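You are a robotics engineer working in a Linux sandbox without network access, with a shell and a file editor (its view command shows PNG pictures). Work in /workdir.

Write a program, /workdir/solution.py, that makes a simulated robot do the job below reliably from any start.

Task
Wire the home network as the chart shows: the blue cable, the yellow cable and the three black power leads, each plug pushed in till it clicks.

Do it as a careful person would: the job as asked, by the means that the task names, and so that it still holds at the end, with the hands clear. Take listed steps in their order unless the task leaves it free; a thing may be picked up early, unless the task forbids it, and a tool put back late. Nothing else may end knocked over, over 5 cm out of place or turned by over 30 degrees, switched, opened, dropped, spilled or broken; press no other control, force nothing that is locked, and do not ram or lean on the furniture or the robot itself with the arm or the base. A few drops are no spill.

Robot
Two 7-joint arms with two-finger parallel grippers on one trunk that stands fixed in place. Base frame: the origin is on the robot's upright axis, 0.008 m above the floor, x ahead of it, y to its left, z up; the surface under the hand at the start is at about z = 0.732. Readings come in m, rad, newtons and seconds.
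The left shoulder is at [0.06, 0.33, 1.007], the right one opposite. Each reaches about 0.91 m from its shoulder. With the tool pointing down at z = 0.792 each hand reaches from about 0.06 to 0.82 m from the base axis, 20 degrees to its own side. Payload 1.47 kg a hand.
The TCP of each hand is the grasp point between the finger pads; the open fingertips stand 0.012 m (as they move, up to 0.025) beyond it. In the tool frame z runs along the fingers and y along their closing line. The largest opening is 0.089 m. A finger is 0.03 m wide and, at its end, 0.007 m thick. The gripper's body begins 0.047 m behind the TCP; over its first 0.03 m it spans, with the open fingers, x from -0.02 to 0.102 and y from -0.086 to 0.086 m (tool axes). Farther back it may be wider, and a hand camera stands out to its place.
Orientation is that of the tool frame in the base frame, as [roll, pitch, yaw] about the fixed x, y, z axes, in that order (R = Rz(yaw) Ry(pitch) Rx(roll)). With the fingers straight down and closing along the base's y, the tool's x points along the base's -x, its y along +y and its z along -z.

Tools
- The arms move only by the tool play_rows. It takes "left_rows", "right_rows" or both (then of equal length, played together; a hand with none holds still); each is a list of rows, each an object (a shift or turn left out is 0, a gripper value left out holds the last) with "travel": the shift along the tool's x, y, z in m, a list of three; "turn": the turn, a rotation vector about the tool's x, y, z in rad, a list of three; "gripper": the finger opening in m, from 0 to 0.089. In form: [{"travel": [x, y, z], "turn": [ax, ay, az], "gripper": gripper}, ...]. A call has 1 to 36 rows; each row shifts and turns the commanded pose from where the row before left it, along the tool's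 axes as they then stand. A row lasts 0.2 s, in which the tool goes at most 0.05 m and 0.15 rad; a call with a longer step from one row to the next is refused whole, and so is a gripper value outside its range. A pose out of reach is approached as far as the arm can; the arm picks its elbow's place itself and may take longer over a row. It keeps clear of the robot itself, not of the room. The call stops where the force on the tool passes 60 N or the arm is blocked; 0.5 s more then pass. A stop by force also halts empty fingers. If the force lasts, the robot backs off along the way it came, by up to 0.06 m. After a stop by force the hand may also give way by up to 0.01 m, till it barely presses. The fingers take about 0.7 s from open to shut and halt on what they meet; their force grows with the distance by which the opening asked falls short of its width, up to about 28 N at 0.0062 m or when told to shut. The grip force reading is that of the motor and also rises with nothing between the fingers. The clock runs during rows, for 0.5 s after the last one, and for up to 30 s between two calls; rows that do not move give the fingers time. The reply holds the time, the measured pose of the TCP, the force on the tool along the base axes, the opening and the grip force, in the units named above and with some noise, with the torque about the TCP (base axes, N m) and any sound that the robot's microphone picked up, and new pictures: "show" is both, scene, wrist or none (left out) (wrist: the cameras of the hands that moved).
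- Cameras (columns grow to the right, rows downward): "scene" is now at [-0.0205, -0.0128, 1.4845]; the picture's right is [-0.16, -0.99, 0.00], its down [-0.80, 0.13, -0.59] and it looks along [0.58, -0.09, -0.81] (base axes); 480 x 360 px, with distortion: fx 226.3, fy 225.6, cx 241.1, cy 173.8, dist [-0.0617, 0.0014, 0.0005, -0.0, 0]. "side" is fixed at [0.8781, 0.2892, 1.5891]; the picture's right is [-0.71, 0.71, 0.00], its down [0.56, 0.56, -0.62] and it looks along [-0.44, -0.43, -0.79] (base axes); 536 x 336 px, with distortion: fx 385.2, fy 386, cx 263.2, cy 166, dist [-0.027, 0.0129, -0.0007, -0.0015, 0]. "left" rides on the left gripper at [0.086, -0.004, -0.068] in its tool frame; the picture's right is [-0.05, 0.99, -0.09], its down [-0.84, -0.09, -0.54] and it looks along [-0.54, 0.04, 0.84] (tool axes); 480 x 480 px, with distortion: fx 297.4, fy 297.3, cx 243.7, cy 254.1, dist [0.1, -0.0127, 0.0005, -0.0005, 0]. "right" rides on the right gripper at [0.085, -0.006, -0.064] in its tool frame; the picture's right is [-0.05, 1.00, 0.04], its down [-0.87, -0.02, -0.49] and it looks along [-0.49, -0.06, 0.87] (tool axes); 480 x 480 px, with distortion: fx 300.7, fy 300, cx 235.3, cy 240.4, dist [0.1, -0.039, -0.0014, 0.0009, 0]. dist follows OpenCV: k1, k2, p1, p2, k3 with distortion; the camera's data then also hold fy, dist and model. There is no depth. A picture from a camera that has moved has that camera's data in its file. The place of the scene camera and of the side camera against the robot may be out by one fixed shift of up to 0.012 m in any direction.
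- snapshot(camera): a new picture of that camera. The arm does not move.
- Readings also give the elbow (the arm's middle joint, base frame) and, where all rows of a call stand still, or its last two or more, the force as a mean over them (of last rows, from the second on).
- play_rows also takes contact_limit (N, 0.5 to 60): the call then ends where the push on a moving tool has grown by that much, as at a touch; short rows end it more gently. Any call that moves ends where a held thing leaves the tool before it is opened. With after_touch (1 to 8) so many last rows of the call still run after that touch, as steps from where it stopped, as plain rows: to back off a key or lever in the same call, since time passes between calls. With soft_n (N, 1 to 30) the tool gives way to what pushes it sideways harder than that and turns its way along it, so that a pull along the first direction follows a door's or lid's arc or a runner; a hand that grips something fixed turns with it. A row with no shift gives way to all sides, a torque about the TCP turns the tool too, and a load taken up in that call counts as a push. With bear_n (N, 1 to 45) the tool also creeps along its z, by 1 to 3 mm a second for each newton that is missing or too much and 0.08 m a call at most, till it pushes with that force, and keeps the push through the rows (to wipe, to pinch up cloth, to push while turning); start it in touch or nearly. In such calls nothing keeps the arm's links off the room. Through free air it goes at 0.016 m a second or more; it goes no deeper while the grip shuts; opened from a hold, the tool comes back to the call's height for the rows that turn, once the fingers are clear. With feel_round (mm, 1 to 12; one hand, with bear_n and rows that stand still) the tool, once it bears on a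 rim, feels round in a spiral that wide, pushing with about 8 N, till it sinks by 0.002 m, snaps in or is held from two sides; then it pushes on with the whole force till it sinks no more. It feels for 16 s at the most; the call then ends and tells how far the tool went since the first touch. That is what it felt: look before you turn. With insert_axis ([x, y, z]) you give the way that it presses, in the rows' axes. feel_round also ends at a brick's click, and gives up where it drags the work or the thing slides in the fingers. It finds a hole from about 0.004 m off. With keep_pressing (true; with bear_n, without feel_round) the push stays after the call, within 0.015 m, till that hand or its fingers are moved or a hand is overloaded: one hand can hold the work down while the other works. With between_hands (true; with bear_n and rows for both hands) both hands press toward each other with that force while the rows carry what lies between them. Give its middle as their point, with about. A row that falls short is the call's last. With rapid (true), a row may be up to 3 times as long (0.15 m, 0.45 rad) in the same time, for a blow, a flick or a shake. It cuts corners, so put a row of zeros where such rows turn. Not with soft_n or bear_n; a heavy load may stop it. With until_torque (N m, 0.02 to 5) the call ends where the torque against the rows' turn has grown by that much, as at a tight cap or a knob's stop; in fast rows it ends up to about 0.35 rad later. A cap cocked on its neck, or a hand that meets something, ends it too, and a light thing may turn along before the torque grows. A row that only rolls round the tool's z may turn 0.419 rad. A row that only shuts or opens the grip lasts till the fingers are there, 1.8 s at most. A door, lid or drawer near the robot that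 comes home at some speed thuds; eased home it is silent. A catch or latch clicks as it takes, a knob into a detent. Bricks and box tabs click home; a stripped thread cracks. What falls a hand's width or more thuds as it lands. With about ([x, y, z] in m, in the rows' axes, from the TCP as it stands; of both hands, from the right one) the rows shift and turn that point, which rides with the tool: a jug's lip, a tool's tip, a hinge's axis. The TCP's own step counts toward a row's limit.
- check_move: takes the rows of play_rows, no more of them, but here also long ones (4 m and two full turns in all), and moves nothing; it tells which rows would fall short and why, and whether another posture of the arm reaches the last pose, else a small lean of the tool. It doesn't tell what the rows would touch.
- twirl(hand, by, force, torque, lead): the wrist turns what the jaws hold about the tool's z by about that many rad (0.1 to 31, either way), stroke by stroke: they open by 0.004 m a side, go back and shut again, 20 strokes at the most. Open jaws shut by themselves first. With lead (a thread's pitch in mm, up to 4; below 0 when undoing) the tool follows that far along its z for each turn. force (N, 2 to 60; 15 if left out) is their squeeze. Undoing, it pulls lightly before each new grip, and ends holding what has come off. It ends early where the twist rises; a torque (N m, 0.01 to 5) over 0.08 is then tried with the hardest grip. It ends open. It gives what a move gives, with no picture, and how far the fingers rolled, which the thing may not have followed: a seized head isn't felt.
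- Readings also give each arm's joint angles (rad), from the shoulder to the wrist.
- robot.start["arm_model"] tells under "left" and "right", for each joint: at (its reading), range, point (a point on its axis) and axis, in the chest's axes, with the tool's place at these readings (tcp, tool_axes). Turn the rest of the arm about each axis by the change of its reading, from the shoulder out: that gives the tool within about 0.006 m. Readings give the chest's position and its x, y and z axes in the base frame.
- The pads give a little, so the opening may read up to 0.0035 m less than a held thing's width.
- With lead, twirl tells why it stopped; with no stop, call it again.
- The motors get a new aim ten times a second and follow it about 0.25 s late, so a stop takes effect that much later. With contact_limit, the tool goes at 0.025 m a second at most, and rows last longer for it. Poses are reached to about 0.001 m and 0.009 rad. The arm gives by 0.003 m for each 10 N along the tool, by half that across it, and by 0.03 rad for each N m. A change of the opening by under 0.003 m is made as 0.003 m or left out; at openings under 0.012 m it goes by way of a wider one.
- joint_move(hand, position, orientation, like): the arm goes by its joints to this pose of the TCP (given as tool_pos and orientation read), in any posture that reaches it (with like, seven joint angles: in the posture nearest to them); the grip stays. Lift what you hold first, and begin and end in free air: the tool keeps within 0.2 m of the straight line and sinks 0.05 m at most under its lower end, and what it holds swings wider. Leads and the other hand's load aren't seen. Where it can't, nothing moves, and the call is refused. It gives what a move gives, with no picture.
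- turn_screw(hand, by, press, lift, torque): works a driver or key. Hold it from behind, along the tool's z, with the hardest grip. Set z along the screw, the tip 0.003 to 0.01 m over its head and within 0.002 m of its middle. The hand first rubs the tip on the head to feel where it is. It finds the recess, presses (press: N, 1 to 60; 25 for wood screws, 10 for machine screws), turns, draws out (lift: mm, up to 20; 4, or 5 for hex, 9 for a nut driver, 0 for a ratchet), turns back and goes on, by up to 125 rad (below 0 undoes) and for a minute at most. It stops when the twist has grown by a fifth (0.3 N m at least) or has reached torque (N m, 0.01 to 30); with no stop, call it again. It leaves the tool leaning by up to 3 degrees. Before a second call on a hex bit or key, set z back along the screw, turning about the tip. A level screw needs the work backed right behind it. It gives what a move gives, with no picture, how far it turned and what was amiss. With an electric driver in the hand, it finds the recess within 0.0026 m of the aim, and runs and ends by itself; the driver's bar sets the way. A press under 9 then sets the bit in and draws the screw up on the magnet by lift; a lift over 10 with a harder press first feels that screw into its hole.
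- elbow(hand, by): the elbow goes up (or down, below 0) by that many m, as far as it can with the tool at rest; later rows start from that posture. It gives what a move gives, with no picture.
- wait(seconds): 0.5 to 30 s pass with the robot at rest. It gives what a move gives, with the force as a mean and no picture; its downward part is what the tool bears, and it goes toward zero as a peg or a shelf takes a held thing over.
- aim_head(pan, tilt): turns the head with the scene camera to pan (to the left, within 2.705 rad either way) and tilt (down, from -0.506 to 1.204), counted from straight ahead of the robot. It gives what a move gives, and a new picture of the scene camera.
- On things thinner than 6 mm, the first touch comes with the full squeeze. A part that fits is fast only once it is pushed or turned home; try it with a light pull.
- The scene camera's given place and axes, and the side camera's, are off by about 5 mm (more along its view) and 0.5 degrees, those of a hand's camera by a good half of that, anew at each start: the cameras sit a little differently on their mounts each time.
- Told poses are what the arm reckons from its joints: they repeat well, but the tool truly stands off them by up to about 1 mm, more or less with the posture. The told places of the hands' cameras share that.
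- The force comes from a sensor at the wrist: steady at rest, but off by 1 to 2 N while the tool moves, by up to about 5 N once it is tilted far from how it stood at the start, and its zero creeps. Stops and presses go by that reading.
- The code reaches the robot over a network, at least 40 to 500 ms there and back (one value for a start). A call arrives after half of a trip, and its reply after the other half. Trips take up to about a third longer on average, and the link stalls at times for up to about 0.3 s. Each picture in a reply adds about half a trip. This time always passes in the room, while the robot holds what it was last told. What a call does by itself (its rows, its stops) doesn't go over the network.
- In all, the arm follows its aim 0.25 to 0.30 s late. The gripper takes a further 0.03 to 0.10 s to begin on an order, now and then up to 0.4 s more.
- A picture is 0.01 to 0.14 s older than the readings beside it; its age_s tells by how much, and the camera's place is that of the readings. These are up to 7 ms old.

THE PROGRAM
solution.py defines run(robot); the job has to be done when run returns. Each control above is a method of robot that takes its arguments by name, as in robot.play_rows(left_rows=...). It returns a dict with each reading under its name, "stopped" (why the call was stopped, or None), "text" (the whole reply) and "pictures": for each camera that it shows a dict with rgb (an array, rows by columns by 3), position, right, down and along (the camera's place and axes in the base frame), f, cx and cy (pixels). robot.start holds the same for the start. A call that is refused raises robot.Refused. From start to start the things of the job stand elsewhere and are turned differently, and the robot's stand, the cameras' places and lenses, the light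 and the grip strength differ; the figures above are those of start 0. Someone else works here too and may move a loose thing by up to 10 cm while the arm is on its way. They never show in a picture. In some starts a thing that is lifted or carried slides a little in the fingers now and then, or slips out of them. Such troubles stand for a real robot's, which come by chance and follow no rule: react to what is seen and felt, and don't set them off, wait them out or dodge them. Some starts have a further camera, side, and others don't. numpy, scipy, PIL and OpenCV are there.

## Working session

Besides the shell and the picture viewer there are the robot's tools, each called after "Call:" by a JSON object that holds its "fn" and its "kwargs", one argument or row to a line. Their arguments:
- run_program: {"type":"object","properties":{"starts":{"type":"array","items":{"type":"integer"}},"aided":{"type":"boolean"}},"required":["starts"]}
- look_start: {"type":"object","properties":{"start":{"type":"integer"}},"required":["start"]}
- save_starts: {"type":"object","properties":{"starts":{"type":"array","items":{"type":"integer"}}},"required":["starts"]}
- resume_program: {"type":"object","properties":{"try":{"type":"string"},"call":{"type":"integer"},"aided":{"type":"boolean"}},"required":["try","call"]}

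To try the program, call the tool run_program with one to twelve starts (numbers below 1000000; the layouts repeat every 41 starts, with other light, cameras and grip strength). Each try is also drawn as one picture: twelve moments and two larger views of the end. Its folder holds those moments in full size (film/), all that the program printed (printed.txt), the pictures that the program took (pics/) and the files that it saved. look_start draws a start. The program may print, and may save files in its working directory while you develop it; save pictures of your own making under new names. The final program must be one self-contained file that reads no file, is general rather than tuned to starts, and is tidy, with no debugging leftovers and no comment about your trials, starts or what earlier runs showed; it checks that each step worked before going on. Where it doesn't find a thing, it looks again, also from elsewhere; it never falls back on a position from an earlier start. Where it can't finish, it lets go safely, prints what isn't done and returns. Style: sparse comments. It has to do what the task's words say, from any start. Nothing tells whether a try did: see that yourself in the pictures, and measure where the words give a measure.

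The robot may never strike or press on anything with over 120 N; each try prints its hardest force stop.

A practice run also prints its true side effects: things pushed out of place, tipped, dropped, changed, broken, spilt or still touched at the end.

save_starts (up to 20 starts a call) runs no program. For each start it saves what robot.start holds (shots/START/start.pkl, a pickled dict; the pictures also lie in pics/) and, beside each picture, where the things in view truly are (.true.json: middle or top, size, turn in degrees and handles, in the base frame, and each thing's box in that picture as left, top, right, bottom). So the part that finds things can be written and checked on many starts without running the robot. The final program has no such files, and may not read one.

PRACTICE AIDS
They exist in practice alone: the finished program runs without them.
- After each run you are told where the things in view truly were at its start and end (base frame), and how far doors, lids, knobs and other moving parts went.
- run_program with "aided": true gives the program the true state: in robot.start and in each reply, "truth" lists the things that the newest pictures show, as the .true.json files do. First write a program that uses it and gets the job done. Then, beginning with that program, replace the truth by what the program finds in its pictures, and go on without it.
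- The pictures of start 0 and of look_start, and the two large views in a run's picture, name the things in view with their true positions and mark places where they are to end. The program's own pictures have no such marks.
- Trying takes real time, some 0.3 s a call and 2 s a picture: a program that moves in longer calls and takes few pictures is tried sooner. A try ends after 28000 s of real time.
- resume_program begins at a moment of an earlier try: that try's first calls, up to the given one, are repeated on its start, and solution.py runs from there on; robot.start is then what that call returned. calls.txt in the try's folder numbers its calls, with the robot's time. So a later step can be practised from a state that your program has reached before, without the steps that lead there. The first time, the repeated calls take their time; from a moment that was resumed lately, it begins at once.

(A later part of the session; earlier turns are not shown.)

```bash
cd /workdir/dev; cat p1_cam.py p4_plugs.py
```

```text
"""Wires the home network as its chart shows."""
import itertools
from dataclasses import dataclass

import cv2
import numpy as np
from scipy import ndimage
from scipy.optimize import least_squares, linear_sum_assignment
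from scipy.spatial.transform import Rotation

HANDS = ('left', 'right')
SIDE = {'left': 1, 'right': -1}
OTHER = {'left': 'right', 'right': 'left'}
UP = np.array([0.0, 0.0, 1.0])
FINGERS_DOWN = np.diag([-1.0, 1.0, -1.0])
OPEN = 0.089


class Stuck(Exception):
    """The job can't go on."""


# ---------------------------------------------------------------- geometry

def unit(v):
    return v / (np.linalg.norm(v, axis=-1, keepdims=True) + 1e-12)


def wrap(a):
    return (a + np.pi) % (2 * np.pi) - np.pi


def heading(yaw):
    return np.stack([np.cos(yaw), np.sin(yaw), np.zeros_like(yaw)], -1)


def tool_axes(yaw, tilt=0.0, lean=0.0):
    """Fingers down, pointing by tilt toward the heading yaw and by lean to its left; the camera is behind them."""
    return Rotation.from_euler('ZXY', np.stack(np.broadcast_arrays(yaw, lean, -tilt), -1)).as_matrix() @ FINGERS_DOWN


def stance(point, yaw, tilt=0.0, lean=0.0, of=(0, 0, 0)):
    """The hand's x, y, z, yaw, tilt, lean that put the tool frame's point `of` at `point`."""
    place = point - (tool_axes(yaw, tilt, lean) @ np.array(of, float)[..., None])[..., 0]
    return np.stack(np.broadcast_arrays(*place.T, yaw, tilt, lean), -1)


def tool_pose(reading, hand):
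    return (np.array(reading[hand + '_tool_pos'], float),
            Rotation.from_euler('xyz', reading[hand + '_orientation']).as_matrix())


def tip_reach(opening):
    return np.interp(opening, [0, 0.015, 0.026, 0.045, 0.07, OPEN], [0.0243, 0.0248, 0.0245, 0.0233, 0.0185, 0.012])


def span(reach, step):
    n = int(round(reach / step))
    return np.arange(-n, n + 1) * step


def lattice(*axes):
    return np.stack(np.meshgrid(*axes, indexing='ij'), -1).reshape(-1, len(axes))


def climb(score, start, steps, rounds):
    """Maximises score, which rates many parameter rows at once, on ever finer grids."""
    best, steps = np.array(start, float), np.array(steps, float)
    moves = lattice(*[[0, -1, 1] if s else [0] for s in steps])
    value = -np.inf
    for _ in range(rounds):
        for _ in range(6):
            values = score(best + moves * steps)
            k = int(values.argmax())
            best, value = best + moves[k] * steps, float(values[k])
            if k == 0:
                break
        steps = steps / 2
    return best, value


def placed(points, poses):
    """Points under poses given as rows of x, y, z, yaw."""
    c, s = np.cos(poses[:, 3:4]), np.sin(poses[:, 3:4])
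    x, y, z = np.moveaxis(points, -1, 0)
    return np.stack([poses[:, :1] + c * x - s * y, poses[:, 1:2] + s * x + c * y, poses[:, 2:3] + z], -1)


def count_near(places, points, reach):
    return sum(np.linalg.norm(points - place, axis=-1) < reach for place in places)


def disc(radius):
    r = span(np.floor(radius), 1)
    return (np.hypot(r[:, None], r[None]) <= radius).astype(np.uint8)


def blur(image, sigma):
    return cv2.GaussianBlur(image, (0, 0), sigma)


# ---------------------------------------------------------------- cameras

def read_pixels(image, uv, outside=0.0):
    uv = np.asarray(uv, np.float32)
    flat = uv.reshape(-1, 2)
    rows = np.pad(flat, ((0, -len(flat) % 1024), (0, 0))).reshape(-1, 1024, 2)
    got = cv2.remap(image, rows, None, cv2.INTER_LINEAR, borderValue=(outside,) * 4)
    return got.reshape((-1,) + image.shape[2:])[:len(flat)].reshape(uv.shape[:-1] + image.shape[2:])


class View:
    """A hand camera's picture. shift corrects the camera's told place, in tool axes; cast, its colours."""

    def __init__(self, reading, hand, shift=(0, 0, 0), cast=1.0):
        picture = reading['pictures'][hand]
        self.hand = hand
        self.tcp, self.tool = tool_pose(reading, hand)
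        self.opening = reading[hand + '_grip_width']
        self.rgb = (np.asarray(picture['rgb']) / cast).astype(np.float32)
        self.grey = self.rgb.mean(2)
        self.eye = np.array(picture['position'], float) + self.tool @ np.array(shift, float)
        u, _, vt = np.linalg.svd(np.array([picture[k] for k in ('right', 'down', 'along')], float))
        self.axes = u @ vt
        self.focal = picture['f'], picture.get('fy', picture['f'])
        self.centre = picture['cx'], picture['cy']
        self.dist = [float(k) for k in picture.get('dist', np.zeros(5))]
        self.clear = self._beside_fingers()

    def pixel(self, points):
        c = (np.asarray(points) - self.eye) @ self.axes.T
        depth = np.maximum(c[..., 2], 0.002)
        x, y = c[..., 0] / depth, c[..., 1] / depth
        shrink = np.minimum(1, 1.6 / np.maximum(np.hypot(x, y), 1e-6))
        x, y = x * shrink, y * shrink
        r = x * x + y * y
        k1, k2, p1, p2, k3 = self.dist
        gain = 1 + r * (k1 + r * (k2 + r * k3))
        u = (x * gain + 2 * p1 * x * y + p2 * (r + 2 * x * x)) / shrink
        v = (y * gain + 2 * p2 * x * y + p1 * (r + 2 * y * y)) / shrink
        return np.stack([self.focal[0] * u + self.centre[0], self.focal[1] * v + self.centre[1]], -1)

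    def _beside_fingers(self):
        mask = np.ones(self.grey.shape, np.uint8)
        y, z = self.opening / 2, tip_reach(self.opening)
        for side in (1, -1):
            for box in (([-0.0175, 0.0175], [y - 0.001, y + 0.010], [z - 0.04, z + 0.001]),
                        ([-0.0185, 0.0185], [y + 0.001, y + 0.017], [z - 0.04, z - 0.011]),
                        ([-0.02, 0.02], [y - 0.004, y + 0.03], [z - 0.055, z - 0.036]),
                        ([-0.02, 0.02], [0.0, 0.09], [z - 0.085, z - 0.055])):
                corners = np.clip(self.pixel((lattice(*box) * [1, side, 1]) @ self.tool.T + self.tcp), -2e4, 2e4)
                cv2.fillConvexPoly(mask, cv2.convexHull(corners.astype(np.int32)), 0)
        return mask.astype(bool)

    def masked(self, image):
        clear = self.clear if image.ndim == 2 else self.clear[..., None]
        return np.where(clear, image, np.nan).astype(np.float32)

    def brightness(self, sigma):
        return self.masked(np.log(blur(self.grey, sigma) + 12))

    def at(self, image, points):
        return read_pixels(image, self.pixel(points), np.nan)


def finger_edges(opening):
    """Points on the fingers' outline in the tool frame, with the outline's tangents and outward directions."""
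    y, z = opening / 2, tip_reach(opening)
    edges = (((-0.0152, y, z - 0.02), (-0.0152, y, z - 0.005), (-1, 0, 0), 10),
             ((-0.011, y, z - 0.0005), (0.011, y, z - 0.0005), (0, 0, 1), 14),
             ((0.015, y + 0.003, z - 0.0011), (0.015, y + 0.006, z - 0.0011), (0, 0, 1), 5),
             ((0.015, y + 0.0071, z - 0.015), (0.015, y + 0.0071, z - 0.003), (0, 1, 0), 12))
    rows = [np.array([p, np.subtract(b, a), out]) * [1, side, 1]
            for side in (1, -1) for a, b, out, n in edges for p in np.linspace(a, b, n)]
    return np.moveaxis(np.array(rows), 1, 0)


def colour_cast(view):
    """The camera's gain for each colour, going by the open fingers' grey pads, which the table lights warmly."""
    pads = lattice(span(0.01, 0.002), [-OPEN / 2, OPEN / 2], np.arange(-0.02, 0.008, 0.002)) @ view.tool.T + view.tcp
    colour = (np.nanmedian(view.at(blur(view.rgb, 1.5), pads), 0) + 0.5) / [1.03, 1, 0.94]
    return colour / colour.mean()


def camera_shift(view):
    """How far the camera truly sits from its told place, going by the open fingers; and the fit's quality."""
    points, tangent, outward = finger_edges(view.opening) @ view.tool.T
    points = points + view.tcp
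    uv = view.pixel(points)
    normal = unit((view.pixel(points + 0.01 * tangent) - uv)[:, ::-1] * [1, -1])
    normal *= np.sign(((view.pixel(points + 1e-4 * outward) - uv) * normal).sum(1))[:, None]
    light = np.log(blur(view.grey, 1) + 10)
    shifts = lattice(span(0.009, 0.00075), span(0.009, 0.00075), span(0.018, 0.0015)) @ view.axes
    uv = view.pixel(points - shifts[:, None])
    contrast = np.clip(read_pixels(light, uv + 2 * normal) - read_pixels(light, uv - 2 * normal), -0.5, 0.5)
    shift = shifts[contrast.mean(1).argmax()]
    across, soft = span(4, 0.25), blur(view.grey, 0.7)
    for _ in range(2):
        uv = view.pixel(points - shift)
        profile = read_pixels(soft, uv[:, None] + across[:, None] * normal[:, None])
        slope = np.maximum(np.gradient(profile, axis=1), 0) ** 3
        found = uv + ((slope * across).sum(1) / (slope.sum(1) + 1e-9))[:, None] * normal
        weight = np.clip((profile[:, -1] - profile[:, 0]) / 30, 0, 1)
        fit = least_squares(lambda mm: ((view.pixel(points - mm / 1000) - found) * normal).sum(1) * weight,
                            shift * 1000, loss='cauchy', f_scale=0.4)
        shift = fit.x / 1000
    return shift, float(np.mean((np.abs(fit.fun) < 0.8) & (weight > 0.4)))


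# ---------------------------------------------------------------- the table and the cables

MIDDLE, LEFT_EDGE, FRONT_EDGE = 0.32, -0.11, 0.313      # in table coordinates
# Where plugs are sought, each with its least match: the table, on cords, in the air, on the devices, the next table.
SEARCHES = ((0.2, -0.13, 0.86, 0.004, 0.34, 0.007), (0.55, -0.13, 0.86, 0.01, 0.32, 0.018),
            (0.6, -0.13, 0.86, 0.04, 0.32, 0.03), (0.62, -0.13, 0.86, -0.08, 0.01, 0.078),
            (0.55, 0.84, 1.1, -0.05, 0.34, 0.007))


@dataclass(frozen=True)
class Kind:
    half: tuple     # half the length, width and height of a plug's body
    nose: float     # length of its metal end
    relief: float   # radius of its strain relief
    cord: float     # radius of the cord
    length: float   # from plug to plug when taut


KINDS = {'black': Kind((0.014, 0.006, 0.006), 0.009, 0.0033, 0.00175, 0.563),
         'yellow': Kind((0.0145, 0.0075, 0.0065), 0.012, 0.004, 0.0025, 0.444),
         'blue': Kind((0.0145, 0.0075, 0.0065), 0.012, 0.004, 0.0025, 0.604)}


@dataclass(eq=False)
class Plug:
    colour: str
    pose: np.ndarray = None     # middle of the body, then yaw, pitch and roll
    match: float = 0.0          # 0 while it isn't seen
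    end: str = None             # which end of its cable it was at first
    home: float = None          # where along the row it was first seen
    socket: int = None
    seated: bool = False
    tries: int = 0              # to plug it in
    shifts: int = 0             # tries to get it out of the way
    rolls: int = 0              # quarter turns about its axis that it needs, either way
    caught: bool = False        # its cord hooks another on the way to the socket

    @property
    def kind(self):
        return KINDS[self.colour]

    @property
    def place(self):
        return self.pose[:3]

    @property
    def axis(self):
        return plug_axes(self.pose)[:, 0]

    @property
    def tip(self):
        return self.place + self.axis * (self.kind.half[0] + self.kind.nose)


def plug_axes(poses):
    return Rotation.from_euler('ZYX', poses[..., 3:] * [1, -1, 1]).as_matrix()


class Bench:
    """Table coordinates: along the row from its first socket, out from the devices' faces, up from the table."""

    def __init__(self, row, table):
        self.row, self.yaw, self.table = row, row[3], table
        self.origin = np.r_[row[:2], table]
        self.along, self.out = heading(self.yaw - np.pi / 2), -heading(self.yaw)
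        self.axes = np.array([self.along, self.out, UP])

    def point(self, along, out, up):
        return np.stack(np.broadcast_arrays(along, out, up), -1) @ self.axes + self.origin

    def grid(self, first, last, near, far, up):
        return self.point(np.arange(first, last, 0.002), np.arange(near, far, 0.002)[:, None], up)

    def coordinates(self, points):
        return np.moveaxis((points - self.origin) @ self.axes.T, -1, 0)

    def margin(self, points):
        """How far points are inside the table's free edges."""
        along, out, _ = self.coordinates(points)
        return np.minimum(along - LEFT_EDGE, FRONT_EDGE - out)


def ramp(value, low, high):
    return np.clip((value - low) / (high - low), 0, 1)


def paint(view, bench):
    """Gives the view a map, from 0 to 1, for each cable colour and one for anything that isn't bare table."""
    red, green, blue = np.moveaxis(blur(view.rgb, 0.8) + 3, 2, 0)
    pale, warm = 2 * blue / (red + green), (red - blue) / (red + blue + 6)
    top = bench.point(*lattice(np.arange(-0.08, 0.78, 0.01), np.arange(0.02, 0.29, 0.01), [0]).T)
    usual = view.at(view.masked(np.dstack([pale, warm, red])), top)
    usual = usual[np.isfinite(usual[:, 0])]
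    usual_pale, usual_warm, usual_red = np.median(usual, 0) if len(usual) else (0.75, 0.15, 140)
    width = int(np.clip(0.016 * view.focal[0] / (view.eye[2] - bench.table), 8, 60))
    ground = cv2.medianBlur(np.minimum(red, 255).astype(np.uint8), 9)[1::3, 1::3]
    ground = cv2.resize(cv2.morphologyEx(ground, cv2.MORPH_CLOSE, disc(0.65 * width)), red.shape[::-1])
    ground = np.minimum(blur(ground.astype(np.float32), width / 4), 1.2 * usual_red)
    tint = cv2.medianBlur((128 + 127 * warm).astype(np.uint8), 4 * width + 1) / 127 - 128 / 127
    grey = ramp(tint - warm, 0, 0.1)
    maps = {'yellow': ramp(pale / usual_pale, 0.9, 0.45), 'blue': ramp(warm, -0.06, -0.28)}
    maps['black'] = (ramp(red / ground - 0.2 * grey, 0.54, 0.28) * ramp(warm, -0.22, -0.1)
                     * ramp(warm, usual_warm + 0.17, usual_warm + 0.03))
    for colour, other in itertools.permutations(('yellow', 'blue')):    # a cord lying on a plug doesn't cut it in two
        on_top = cv2.dilate(np.maximum(maps[other], maps['black']), disc(0.1 * width + 1))
        whole = cv2.morphologyEx(maps[colour], cv2.MORPH_CLOSE, disc(0.35 * width))
        maps[colour] = np.maximum(maps[colour], np.minimum(on_top, whole))
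    maps['any'] = np.max([*maps.values(), ramp(red / ground, 0.6, 0.4), ramp(grey, 0.6, 1)], 0)
    view.maps = {name: view.masked(image) for name, image in maps.items()}
    return view


def seen(views, name, points):
    return np.array([view.at(view.maps[name], points) for view in views])


def known_mean(values, axis=0):
    return np.nansum(values, axis) / np.maximum(np.isfinite(values).sum(axis), 1)


def occupied(views, points):
    """Low where at least one view sees the bare table through the point."""
    return np.nan_to_num(np.fmin.reduce(seen(views, 'any', points), 0), nan=0.5)


def outline_match(views, colour, poses, margin):
    """How well the outlines of a plug's body at these poses fit the views, up to about 1."""
    half, rounding = np.array(KINDS[colour].half), 0.0015
    centre, axes = poses[:, :3], np.moveaxis(plug_axes(poses), 2, 0)
    steps, fills = [], []
    for view in views:
        points, normals = [], []
        for i, stops in enumerate((np.linspace(-0.85, 0.85, 7), (-0.7, -0.55, 0.55, 0.7), (0,))):
            normal = unit(np.cross(axes[i], centre - view.eye))
            rim = rounding * normal + sum(np.sign((normal * axes[j]).sum(1, keepdims=True))
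                                          * (half[j] - rounding) * axes[j] for j in range(3) if j != i)
            points += [centre + stop * half[i] * axes[i] + side * rim for stop in stops for side in (1, -1)]
            normals += [normal, -normal] * len(stops)
        points, normals = np.array(points), np.array(normals) * margin
        inside, outside = view.at(view.maps[colour], np.array([points - normals, points + normals]))
        steps.append(inside - outside)
        fills.append(view.at(view.maps[colour], centre + span(0.01, 0.005)[:, None, None] * axes[0]))
    steps = known_mean(np.array(steps))
    sides, ends = steps[:14].mean(0), steps[14:].mean(0)
    return (sides + ends + 2 * np.minimum(sides, 1.5 * ends)) / 4 * known_mean(np.array(fills)).mean(0)


def tail_match(views, colour, pose):
    """How much the views show a strain relief and a cord behind a body at this pose."""
    kind, (ahead, left, _) = KINDS[colour], plug_axes(pose).T
    rear = pose[:3] - ahead * kind.half[0]
    back, side = lattice(np.arange(0.004, 0.0091, 0.001), span(kind.relief * 0.7, kind.relief * 0.35)).T
    relief = known_mean(seen(views, colour, rear - back[:, None] * ahead + side[:, None] * left)).mean()
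    fan = unit(span(0.6, 0.1)[:, None] * left - ahead)
    cord = rear - 0.009 * ahead + fan[:, None] * np.arange(0.003, 0.016, 0.002)[:, None]
    return relief + known_mean(seen(views, colour, cord)).mean(1).max() / 2


def fit_plug(views, colour, place, heights, close):
    """The plug that best fits the views near place. Only close views tell its pitch and roll."""
    def score(margin):
        return lambda p: outline_match(views, colour, p, margin) - 0.05 * np.abs(p[:, 4:]).sum(1)
    poses = np.r_[place, 0, 0, 0] + lattice(
        span(0.006, 0.003), span(0.006, 0.003), heights, np.arange(12) * np.pi / 12, [0], [0])
    ends = known_mean(seen(views, colour, placed(lattice([-0.022, -0.019, 0.019, 0.022], [0], [0]), poses)))
    pose = poses[(score(0.003)(poses) * (0.3 + ends.reshape(-1, 2, 2).mean(2).max(1))).argmax()]
    pose, match = climb(score(0.002), pose, [0.002, 0.002, 0.002 * close, 0.13, 0, 0], 2)
    if close:
        pose, match = climb(score(0.0015), pose, [0.001, 0.001, 0.002, 0.05, 0.15, 0.25], 1)
        pose, _ = climb(score(0.0007), pose, [0.0005, 0.0005, 0.001, 0.025, 0.06, 0.12], 3)
    turned = np.r_[pose[:3], wrap(pose[3] + np.pi), -pose[4:]]
    tails = [tail_match(views, colour, p) for p in (pose, turned)]
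    beyond = placed(lattice(np.arange(0.03, 0.05, 0.003), span(0.004, 0.002), [0]), np.array([pose, turned]))
    stripe = known_mean(seen(views, colour, beyond)).mean(1).max()
    match *= (0.6 + 0.4 * ramp(max(tails), 0.4, 1.0)) * (1 - 0.6 * ramp(stripe, 0.75, 0.9) * (match < 0.5))
    return Plug(colour, (pose, turned)[int(np.argmax(tails))], match)


def find_plugs(views, colour, grid, close=False):
    """Plugs of a colour, the best first, near the points of a level grid 0.002 m fine."""
    shown, plugs = known_mean(seen(views, colour, grid)).astype(np.float32), []
    while len(plugs) < 40:
        blobs = blur(shown, 1.8)
        if blobs.max() < 0.5:
            break
        place = grid.reshape(-1, 3)[blobs.argmax()]
        showing = [view for view in views if np.isfinite(view.at(view.maps[colour], place))] or views
        plugs.append(fit_plug(showing, colour, place, [-0.004, 0, 0.004, 0.008] if close else [0], close))
        ahead, aside, _ = np.moveaxis(np.abs((grid - plugs[-1].place) @ plug_axes(plugs[-1].pose * [1, 1, 1, 1, 0, 0])), 2, 0)
        shown[(ahead < 0.018) & (aside < 0.007) | (np.linalg.norm(grid - place, axis=2) < 0.003)] = 0
    return distinct(plugs)


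def distinct(plugs):
    plugs = sorted(plugs, key=lambda p: -p.match)
    return [p for i, p in enumerate(plugs)
            if p.match > 0.2 and all(np.linalg.norm((p.place - q.place)[:2]) > 0.0105 for q in plugs[:i])]


def settle(views, bench, plug):
    """Refits a plug that lies about flat on the table as lying exactly so."""
    rest, pitch = bench.table + plug.kind.half[2], abs(plug.pose[4])
    if plug.place[2] - rest + 0.008 * pitch < 0.002:
        plug.pose, _ = climb(lambda poses: outline_match(views, plug.colour, poses, 0.0008),
                             np.r_[plug.pose[:2], rest, plug.pose[3], 0, 0], [0.0006, 0.0006, 0, 0.02, 0, 0], 3)
    else:
        plug.pose[2] = max(plug.pose[2], rest + 0.01 * pitch)


def in_socket(views, bench, colour, mouth):
    """How clearly a plug stands out of the socket, up to 1."""
    near = sorted(views, key=lambda view: np.linalg.norm(view.eye - mouth))[:4]
    body = mouth + np.arange(0.016, 0.033, 0.002)[:, None] * bench.out
    left, middle, right = known_mean(seen(near, colour, body + span(0.016, 0.016)[:, None, None] * bench.along)).mean(1)
    return middle - min(left, right)


def follow(plugs, found, bench, within=1.0):
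    """Gives each known plug the pose of the found one that most likely is it. Returns pairs that may be mixed up."""
    def doubt(plug, other):
        if plug.pose is None:
            return 0.36 + 0.3 * ramp(SIDE[plug.end] * (bench.coordinates(other.place)[0] - MIDDLE), -0.05, 0.1)
        distance = np.linalg.norm(plug.place - other.place)
        change = distance + 0.02 * abs(wrap(plug.pose[3] - other.pose[3]))
        return 0.12 + 0.06 * np.log1p(change / 0.003) + (distance > within)
    costs = np.array([[doubt(plug, other) - other.match for other in found] + [0] * len(plugs) for plug in plugs])
    chosen = linear_sum_assignment(costs)[1]
    for plug, j in zip(plugs, chosen):
        plug.pose, plug.match = (found[j].pose, found[j].match) if j < len(found) else (plug.pose, 0.0)
    own = costs[:, chosen]
    return [(plugs[i], plugs[j]) for i, j in itertools.combinations(range(len(plugs)), 2)
            if plugs[i].end == plugs[j].end and own[i, j] + own[j, i] - own[i, i] - own[j, j] < 0.06]


class Leads:
    """What is known of which plugs share a cord: the orders of the right ends that may match the left ends."""

    def __init__(self, plugs):
        self.left, right = ([plug for plug in plugs if plug.end == end] for end in HANDS)
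        self.orders = [order for order in itertools.permutations(right)
                       if all(a.colour == b.colour for a, b in zip(self.left, order))]

    def pairs(self):
        return list(zip(self.left, self.orders[0]))

    def partners(self, plug):
        return list({pair[pair[0] is plug]: 0 for order in self.orders for pair in zip(self.left, order) if plug in pair})

    def mix(self, a, b):
        for order in list(self.orders):
            i, j = map((self.left if a.end == 'left' else order).index, (a, b))
            swapped = tuple(order[{i: j, j: i}.get(k, k)] for k in range(len(order)))
            if swapped not in self.orders:
                self.orders.append(swapped)

    def keep(self, possible):
        """Keeps the orders whose pairs are all possible. If there is none, loose plugs must have been mixed up."""
        for _ in range(3):
            kept = [order for order in self.orders if all(map(possible, self.left, order))]
            if kept:
                self.orders = kept
                return
            for a, b in itertools.combinations(self.left + list(self.orders[0]), 2):
                if (a.colour, a.end) == (b.colour, b.end) and not a.seated and not b.seated:
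                    self.mix(a, b)

    def check_lengths(self):
        self.keep(lambda a, b: min(a.match, b.match) < 0.5 or np.linalg.norm(a.place - b.place) < a.kind.length + 0.012)

    def join(self, plug, other):
        self.keep(lambda *pair: (plug in pair) == (other in pair))


def trace_cord(views, bench, plug, length):
    """Points along a plug's cord, as rows of x, y, z and the cord's heading."""
    point, yaw = plug.place - plug.axis * (plug.kind.half[0] + 0.009), plug.pose[3] + np.pi
    turns, steps, path, gap = span(0.77, 0.07), np.arange(0.004, 0.021, 0.002), [], 0
    while len(path) * 0.008 < length and gap < 4:
        point[2] = max(bench.table + plug.kind.cord, point[2] - 0.001)
        probes = point + heading(yaw + turns)[:, None] * steps[:, None]
        shown = np.average(known_mean(seen(views, plug.colour, probes)), 1, 0.028 - steps)
        best = (shown - 0.3 * turns ** 2).argmax()
        gap = gap + 1 if shown[best] < 0.25 else 0
        yaw += turns[best]
        point = point + 0.008 * heading(yaw)
        path.append(np.r_[point, yaw])
    return np.array(path[:len(path) - gap]).reshape(-1, 4)


def fit_cord(views, bench, colour, spot, swing=0.3):
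    """The piece of cord near a spot (x, y, z, heading), which may hang above the table; and its match."""
    side, up, turn = lattice(span(0.007, 0.0005), np.arange(0.002, 0.025, 0.002), span(swing, 0.1)).T
    poses = np.c_[spot[:2] + side[:, None] * heading(spot[3] + np.pi / 2)[:2], bench.table + up, spot[3] + turn]
    shown = known_mean(seen(views, colour, placed(lattice(span(0.014, 0.002), span(0.001, 0.001), [0]), poses))).mean(1)
    best = (shown - 15 * np.abs(side) - 3 * up).argmax()
    return poses[best], shown[best]
```

```bash
cd /workdir/dev; cat p5_arms.py p6_plan.py
```

```text
# ---------------------------------------------------------------- arms

TIP = np.array([0, 0, 0.0246])
EASY_POSTURE = np.array([-1.0, 0.45, 1.2, 2.0, -0.3, 1.3, -2.5])
ELBOW_LOW, ELBOW_HIGH = 0.19, 0.25      # above the shoulder


class Arms:
    """Moves the hands through stances and keeps the latest readings."""

    def __init__(self, robot):
        self.robot = robot
        self.reading, self.sounds = {}, ''
        self.now = {hand: np.zeros(6) for hand in HANDS}
        self.take(robot.start)
        self.shoulder = {hand: np.add(robot.start['chest position'], robot.start['arm_model'][hand]['point'][0])
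                         for hand in HANDS}
        self.shift, self.cast, self.eye, self.fits = {}, {}, {}, {hand: [] for hand in HANDS}
        for hand in HANDS:
            self.calibrate(hand)

    def take(self, reply):
        self.reading = {**{k: v for k, v in self.reading.items() if k.startswith(('left_', 'right_'))}, **reply}
        self.sounds += str(reply.get('heard') or '')
        for hand in HANDS:
            self.locate(hand, self.now[hand][3])

    def locate(self, hand, near_yaw):
        point, axes = tool_pose(self.reading, hand)
        yaw, lean, pitch = Rotation.from_matrix(axes @ FINGERS_DOWN).as_euler('ZXY')
        self.now[hand] = np.r_[point, near_yaw + wrap(yaw - near_yaw), -pitch, lean]

    def call(self, name, **arguments):
        self.take(getattr(self.robot, name)(**arguments))

    def opening(self, hand):
        return self.reading[hand + '_grip_width']

    def force(self, hand):
        return np.array(self.reading[hand + '_contact_force'])

    def pictured(self, hand):
        if hand not in (self.reading.get('pictures') or {}):
            self.call('snapshot', camera=hand)
        return self.reading

    def view(self, hand, reading=None):
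        return View(reading or self.pictured(hand), hand, self.shift[hand], self.cast[hand])

    def calibrate(self, hand):
        view = View(self.pictured(hand), hand)
        shift, quality = camera_shift(view)
        self.fits[hand].append((quality, shift @ view.tool, colour_cast(view)))
        qualities, shifts, casts = map(np.array, zip(*self.fits[hand]))
        good = qualities >= max(0.5, qualities.max() - 0.15)
        self.shift[hand] = np.median(shifts[good], 0) if good.any() else np.zeros(3)
        self.cast[hand] = np.median(casts, 0)
        self.eye[hand] = (view.eye - view.tcp) @ view.tool + self.shift[hand]

    def stretch(self, hand, stances):
        """The share of the arm's comfortable reach that stances take."""
        down = tool_axes(*stances[..., 3:].T)[..., 2]
        arm = stances[..., :3] - 0.15 * down - self.shoulder[hand]
        along = (arm * down).sum(-1)
        return np.hypot(along, np.sqrt((arm * arm).sum(-1) - along ** 2) - 0.076) / 0.628

    def strain(self, hand, stances, most=0.98):
        """Grows from 0 for stances too far from the shoulder or too near it."""
        stretch = self.stretch(hand, stances)
        return 10 * np.abs(stretch - np.clip(stretch, 0.34, most))

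    def rows(self, hand, way, step, swing=0.125):
        rows, last = [], self.now[hand]
        for goal in way:
            change = goal - last
            count = max(np.linalg.norm(change[:3]) / step, (np.hypot(*change[3:5]) + abs(change[5])) / swing, 1)
            for here in np.linspace(last, goal, int(np.ceil(count)) + 1)[1:]:
                axes = tool_axes(*last[3:])
                rows.append({'travel': ((here - last)[:3] @ axes).tolist(),
                             'turn': Rotation.from_matrix(axes.T @ tool_axes(*here[3:])).as_rotvec().tolist()})
                last = here
        return rows

    def move(self, ways, step=0.045, opening=None, look=False, **options):
        """Plays each hand's way, all at once, and tells whether they got to its end."""
        rows = {hand: self.rows(hand, way, step) for hand, way in ways.items()}
        yaws = {hand: (self.now[hand][3] + way[-1][3]) / 2 for hand, way in ways.items()}
        count = max(map(len, rows.values())) + look
        for hand in rows:
            rows[hand] += [{} for _ in range(count - len(rows[hand]))]
            if opening is not None:
                rows[hand][0]['gripper'] = opening
        for first in range(0, count, 36):
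            show = {'show': 'wrist'} if look and first + 36 >= count else {}
            self.call('play_rows', **{h + '_rows': r[first:first + 36] for h, r in rows.items()}, **show, **options)
            arrived = not self.reading['stopped'] and 'out of reach' not in self.reading['text']
            if not arrived:
                break
        for hand, yaw in yaws.items():
            self.locate(hand, yaw)
        return arrived

    def set_elbow(self, hand, height):
        """Tells whether the elbow had to be moved to get to that height."""
        by = self.shoulder[hand][2] + height - self.reading[hand + '_elbow'][2]
        if abs(by) < 0.03:
            return False
        try:
            self.call('elbow', hand=hand, by=float(by))
        except self.robot.Refused:
            dbg('ELBOW refused')
            return False
        dbg('elbow', hand, by, self.shoulder[hand][2] + height - self.reading[hand + '_elbow'][2], np.array(self.reading[hand + '_joint angles']))
        return True

    def made_room(self, hand, report):
        """Raises the elbow if a report says that the arm would meet the body."""
        return "robot's body" in report['text'] and self.set_elbow(hand, ELBOW_HIGH)

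    def reaches(self, hand, way):
        for _ in range(2):
            report = self.robot.check_move(**{hand + '_rows': self.rows(hand, way, 0.15, 0.4)[:36]})
            if not self.made_room(hand, report):
                break
        return 'fall short' not in report['text']

    def guarded(self, hand, way, step, force):
        """Moves one hand till the push on it has grown by the force. Tells whether it got to the way's end."""
        corners = np.array([self.now[hand], *way])
        arrived = self.move({hand: way}, step, contact_limit=force)
        if arrived or not self.made_room(hand, self.reading):
            return arrived
        away = np.linalg.norm(corners - self.now[hand], axis=1)
        leg = (away[:-1] + away[1:] - np.linalg.norm(np.diff(corners, axis=0), axis=1)).argmin()
        return self.move({hand: way[leg:]}, step, contact_limit=force)

    def grip(self, hand, opening):
        self.call('play_rows', **{hand + '_rows': [{'gripper': opening}]})
        return self.opening(hand)

    def ease(self, hand):
        """Brings an arm whose joints have wandered back to an easy posture."""
        off = np.abs(self.reading[hand + '_joint angles'] - EASY_POSTURE)
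        if (off > [0.75, 0.65, 0.8, 1.0, 0.8, 0.65, 0.45]).any():
            try:
                self.call('joint_move', hand=hand, position=[0.4, SIDE[hand] * 0.3, 1.1],
                          orientation=[np.pi, 0, np.pi], like=EASY_POSTURE.tolist())
            except self.robot.Refused:
                return
            self.locate(hand, 0.0)


# ---------------------------------------------------------------- planning

CARRY_HEIGHT = 0.065
PINCH = 0.018       # the opening for taking a cord
PLAY = 0.011        # how much wider than a plug the fingers open
# Ever harder ways to press a plug home: the force, and the pitches that it is rocked through.
PRESSES = ((9, (0.1, -0.08)), (17,), (22,), (26,), (12, (0.2, -0.17, 0.1)), (24,), (31,), (19, (0.1, -0.08)), (38,), (45,))


@dataclass
class Grasp:
    stance: np.ndarray
    width: float            # of the plug between the pads
    endwise: bool
    ready: bool             # the plug can go into its socket like this
    clutter: float
    cost: float


@dataclass
class Hold:
    """A plug in a hand: its tip in the tool frame, and the hand's extra yaw, tilt and lean when the plug is level."""
    hand: str
    plug: Plug
    grasp: Grasp
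    tip: np.ndarray
    turn: float
    tilt: float
    lean: float
    firm: bool

    def at(self, tip, yaw, pitch=0.0):
        return stance(tip, yaw + self.turn, self.tilt + pitch, self.lean, of=self.tip)


def in_room(points, stances):
    """Tool frame points for each of several stances."""
    return np.einsum('nij,kj->nki', tool_axes(*stances[:, 3:].T), points) + stances[:, None, :3]


def backed(one, by):
    return np.r_[one[:3] - by * tool_axes(*one[3:])[:, 2], one[3:]]


def moved(one, by):
    return np.r_[one[:3] + by, one[3:]]


def rocking(axes, pitches):
    """Turns that swing a plug through these pitches, then a little in roll and in yaw."""
    return [change / 3 * axis for axis, angles in zip(axes, (pitches, (0.07, -0.06), (0.05, -0.04)))
            for change in np.diff([0, *angles, 0]) for _ in range(3)]


def within_wrist(hand, bench, stances):
    """The same finger positions, with the hand turned half round where the wrist needs that."""
    yaw = wrap(stances[:, 3] - bench.yaw)
    flip = SIDE[hand] * yaw < -0.5
    turned = np.c_[stances[:, :3], bench.yaw + yaw + flip * np.pi * SIDE[hand], stances[:, 4:]]
    turned[flip, 4:] *= -1
    return turned


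def hand_outline(opening):
    profile = [(0.015, 0.007, 0), (0.0155, 0.012, 0.016), (0.0175, 0.015, 0.03), (0.018, 0.019, 0.046),
               (0.018, 0.033, 0.061), (0.018, 0.04, 0.072)]
    fingers = [lattice([-x, 0, x], [-opening / 2 - y, opening / 2 + y], [TIP[2] - back]) for x, y, back in profile]
    return np.concatenate(fingers + [lattice([-0.028, 0.028], [-0.065, 0, 0.065], [-0.047]),
                                     lattice([0.065, 0.105], [-0.025, 0.025], [-0.047, -0.09]),
                                     lattice([-0.07, 0.05], [-0.05, 0.05], [-0.1])])


def clearance(bench, taken, stances, opening, device_top=0.074):
    """How far the hand stays from the devices, the aerials, the chart and the plugs in the taken sockets."""
    along, out, up = bench.coordinates(in_room(hand_outline(opening), stances))
    blocks = [(-0.06, 0.76, 0.002, device_top), (0.53, 0.75, -0.06, 0.2), (0.0, 0.72, -0.115, 0.3)]
    blocks += [(s - 0.008, s + 0.008, 0.042, 0.052) for s in taken]
    gaps = [np.max([first - along, along - last, out - front, up - top], 0) for first, last, front, top in blocks]
    return np.min(gaps, (0, 2))


def clutter(views, stances, opening, plug=None):
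    """The share of the fingertips' way down that something other than the plug seems to lie in."""
    across = opening / 2 + np.linspace(-0.003, 0.008, 6)
    points = in_room(lattice(span(0.016, 0.002), np.r_[across, -across], TIP[2] - [0.0005, 0.004, 0.008]), stances)
    blocked = ramp(occupied(views, points), 0.4, 0.75)
    if plug:
        blocked *= np.abs((points - plug.place) @ heading(plug.pose[3] + np.pi / 2)) > plug.kind.half[1]
    return blocked.reshape(len(stances), -1, 3).max(2).mean(1)


# Each way of taking a plug gives the width held, the stances, which of them leave the plug's end free, and costs.

def by_sides(plug, floor):
    half, axes = np.array(plug.kind.half), plug_axes(np.r_[plug.pose[:5], 0])
    shift, tilt, lean, lift = lattice([-0.007, -0.011, -0.016, -0.02, 0, 0.007, 0.013, 0.019],
                                      [0.12, 0.04, 0.25, 0.4, -0.2, -0.4], span(0.2, 0.1), [0.0015, 0.0055]).T
    tool = tool_axes(plug.pose[3], tilt, lean)
    down = tool_axes(plug.pose[3], 0 * tilt, lean)[:, :, 2]
    tips = plug.place + shift[:, None] * axes[:, 0]
    lowest = tips[:, 2] - 0.0145 * np.abs(tool[:, 2, 0]) - (half[1] + PLAY / 2 + 0.007) * np.abs(tool[:, 2, 1])
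    tips = tips + down * np.minimum((lowest - floor - lift) / -down[:, 2], half[2] + 0.002)[:, None]
    side = plug.place + lattice(np.linspace(-1, 1, 15), [0], np.linspace(-0.93, 0.93, 12)) * half @ axes.T
    x, _, z = np.einsum('nki,nij->jnk', side - tips[:, None], tool)
    covered = ((np.abs(x) < 0.015) & (z < -0.0005)).mean(1)
    level = tilt - plug.pose[4]
    ready = (shift < -0.005) & (level > 0) & (level < 0.48) & (np.abs(lean) < 0.15) & (covered > 0.3)
    cost = np.where(covered > 0.14, 0.9 * np.abs(lean) + 0.2 * np.abs(np.abs(tilt) - 0.12) - covered, np.inf)
    return 2 * half[1], stance(tips, plug.pose[3], tilt, lean, of=TIP), ready, cost


def by_ends(plug, floor):
    """Just above the nose and the strain relief: for a plug beside the plank, or to roll one over."""
    slants = [(0.55, 0)] if plug.rolls else [(0.35, 0.009), (0.32, 0.011), (0.29, 0.013), (0.27, 0.015)]
    tilt, shift = np.repeat(slants, 2, 0).T
    turn = np.resize([1, -1], len(tilt)) * np.copysign(np.pi / 2, plug.rolls)
    middle = np.r_[plug.place[:2], max(plug.place[2], floor + plug.kind.half[2 - plug.rolls % 2])]
    of = TIP + [0, 0, 0.0038 if plug.colour == 'black' else 0.0066] - np.outer(shift, [1, 0, 0])
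    cost = np.array([-3, -2.5]) if plug.rolls else 0.2 + 0.03 * np.arange(len(tilt))
    return 2 * plug.kind.half[0], stance(middle, plug.pose[3] + turn, tilt, of=of), np.zeros(len(tilt), bool), cost


def cord_grasps(hand, bench, spots):
    """Stances that pinch a cord on the table at spots given as rows of x, y, z and the cord's heading."""
    return within_wrist(hand, bench, np.c_[spots[:, :2], np.full(len(spots), bench.table + TIP[2]),
                                           spots[:, 3] + np.pi, np.zeros((len(spots), 2))])


def crowding(views, poses):
    """How much lies where plugs at these poses (x, y, z, yaw) and the fingers round them would be."""
    patch = lattice(span(0.039, 0.003), span(0.03, 0.003), [0])
    weight = np.exp(-(patch[:, 0] / 0.034) ** 4 - (patch[:, 1] / 0.024) ** 4)
    shown = seen(views, 'any', placed(patch, poses))
    return np.where(np.isfinite(shown).any(0), ramp(known_mean(shown), 0.1, 0.6), 0.5) @ weight / weight.sum()


def far_end_cost(bench, plug, other, places):
    """The harm in moving a plug to these places: its cord pulls or shoves the plug at its other end."""
    apart = np.linalg.norm(other.place - places, axis=1)
    taut = apart - plug.kind.length
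    if other.seated:
        return 10 * np.maximum(0, taut + 0.06)
    shove = np.maximum(0, np.linalg.norm(other.place - plug.place) - apart)
    shoved = other.place + unit(other.place - places) * shove[:, None]
    return np.maximum(0, taut) + 10 * np.maximum(0, 0.04 - bench.margin(shoved))


def covers(places, far, point):
    """Which of the cords that run from the places toward the far plug pass over the point."""
    way = unit(far - places)
    nearest = places + way * np.clip(((point - places) * way).sum(1, keepdims=True), 0, 0.2)
    return np.linalg.norm((nearest - point)[:, :2], axis=1) < 0.022


def under_cord(bench, plug, points, margin=0.0):
    """Which points the plug's cord may come to lie on when it is plugged in."""
    socket = -SOCKET_Y[plug.socket]
    first, last = sorted((socket, (socket + bench.coordinates(plug.place)[0]) / 2))
    along, out, _ = bench.coordinates(points)
    return np.max([first - 0.06 - along, along - last - 0.06, out - 0.19], 0) < margin
```

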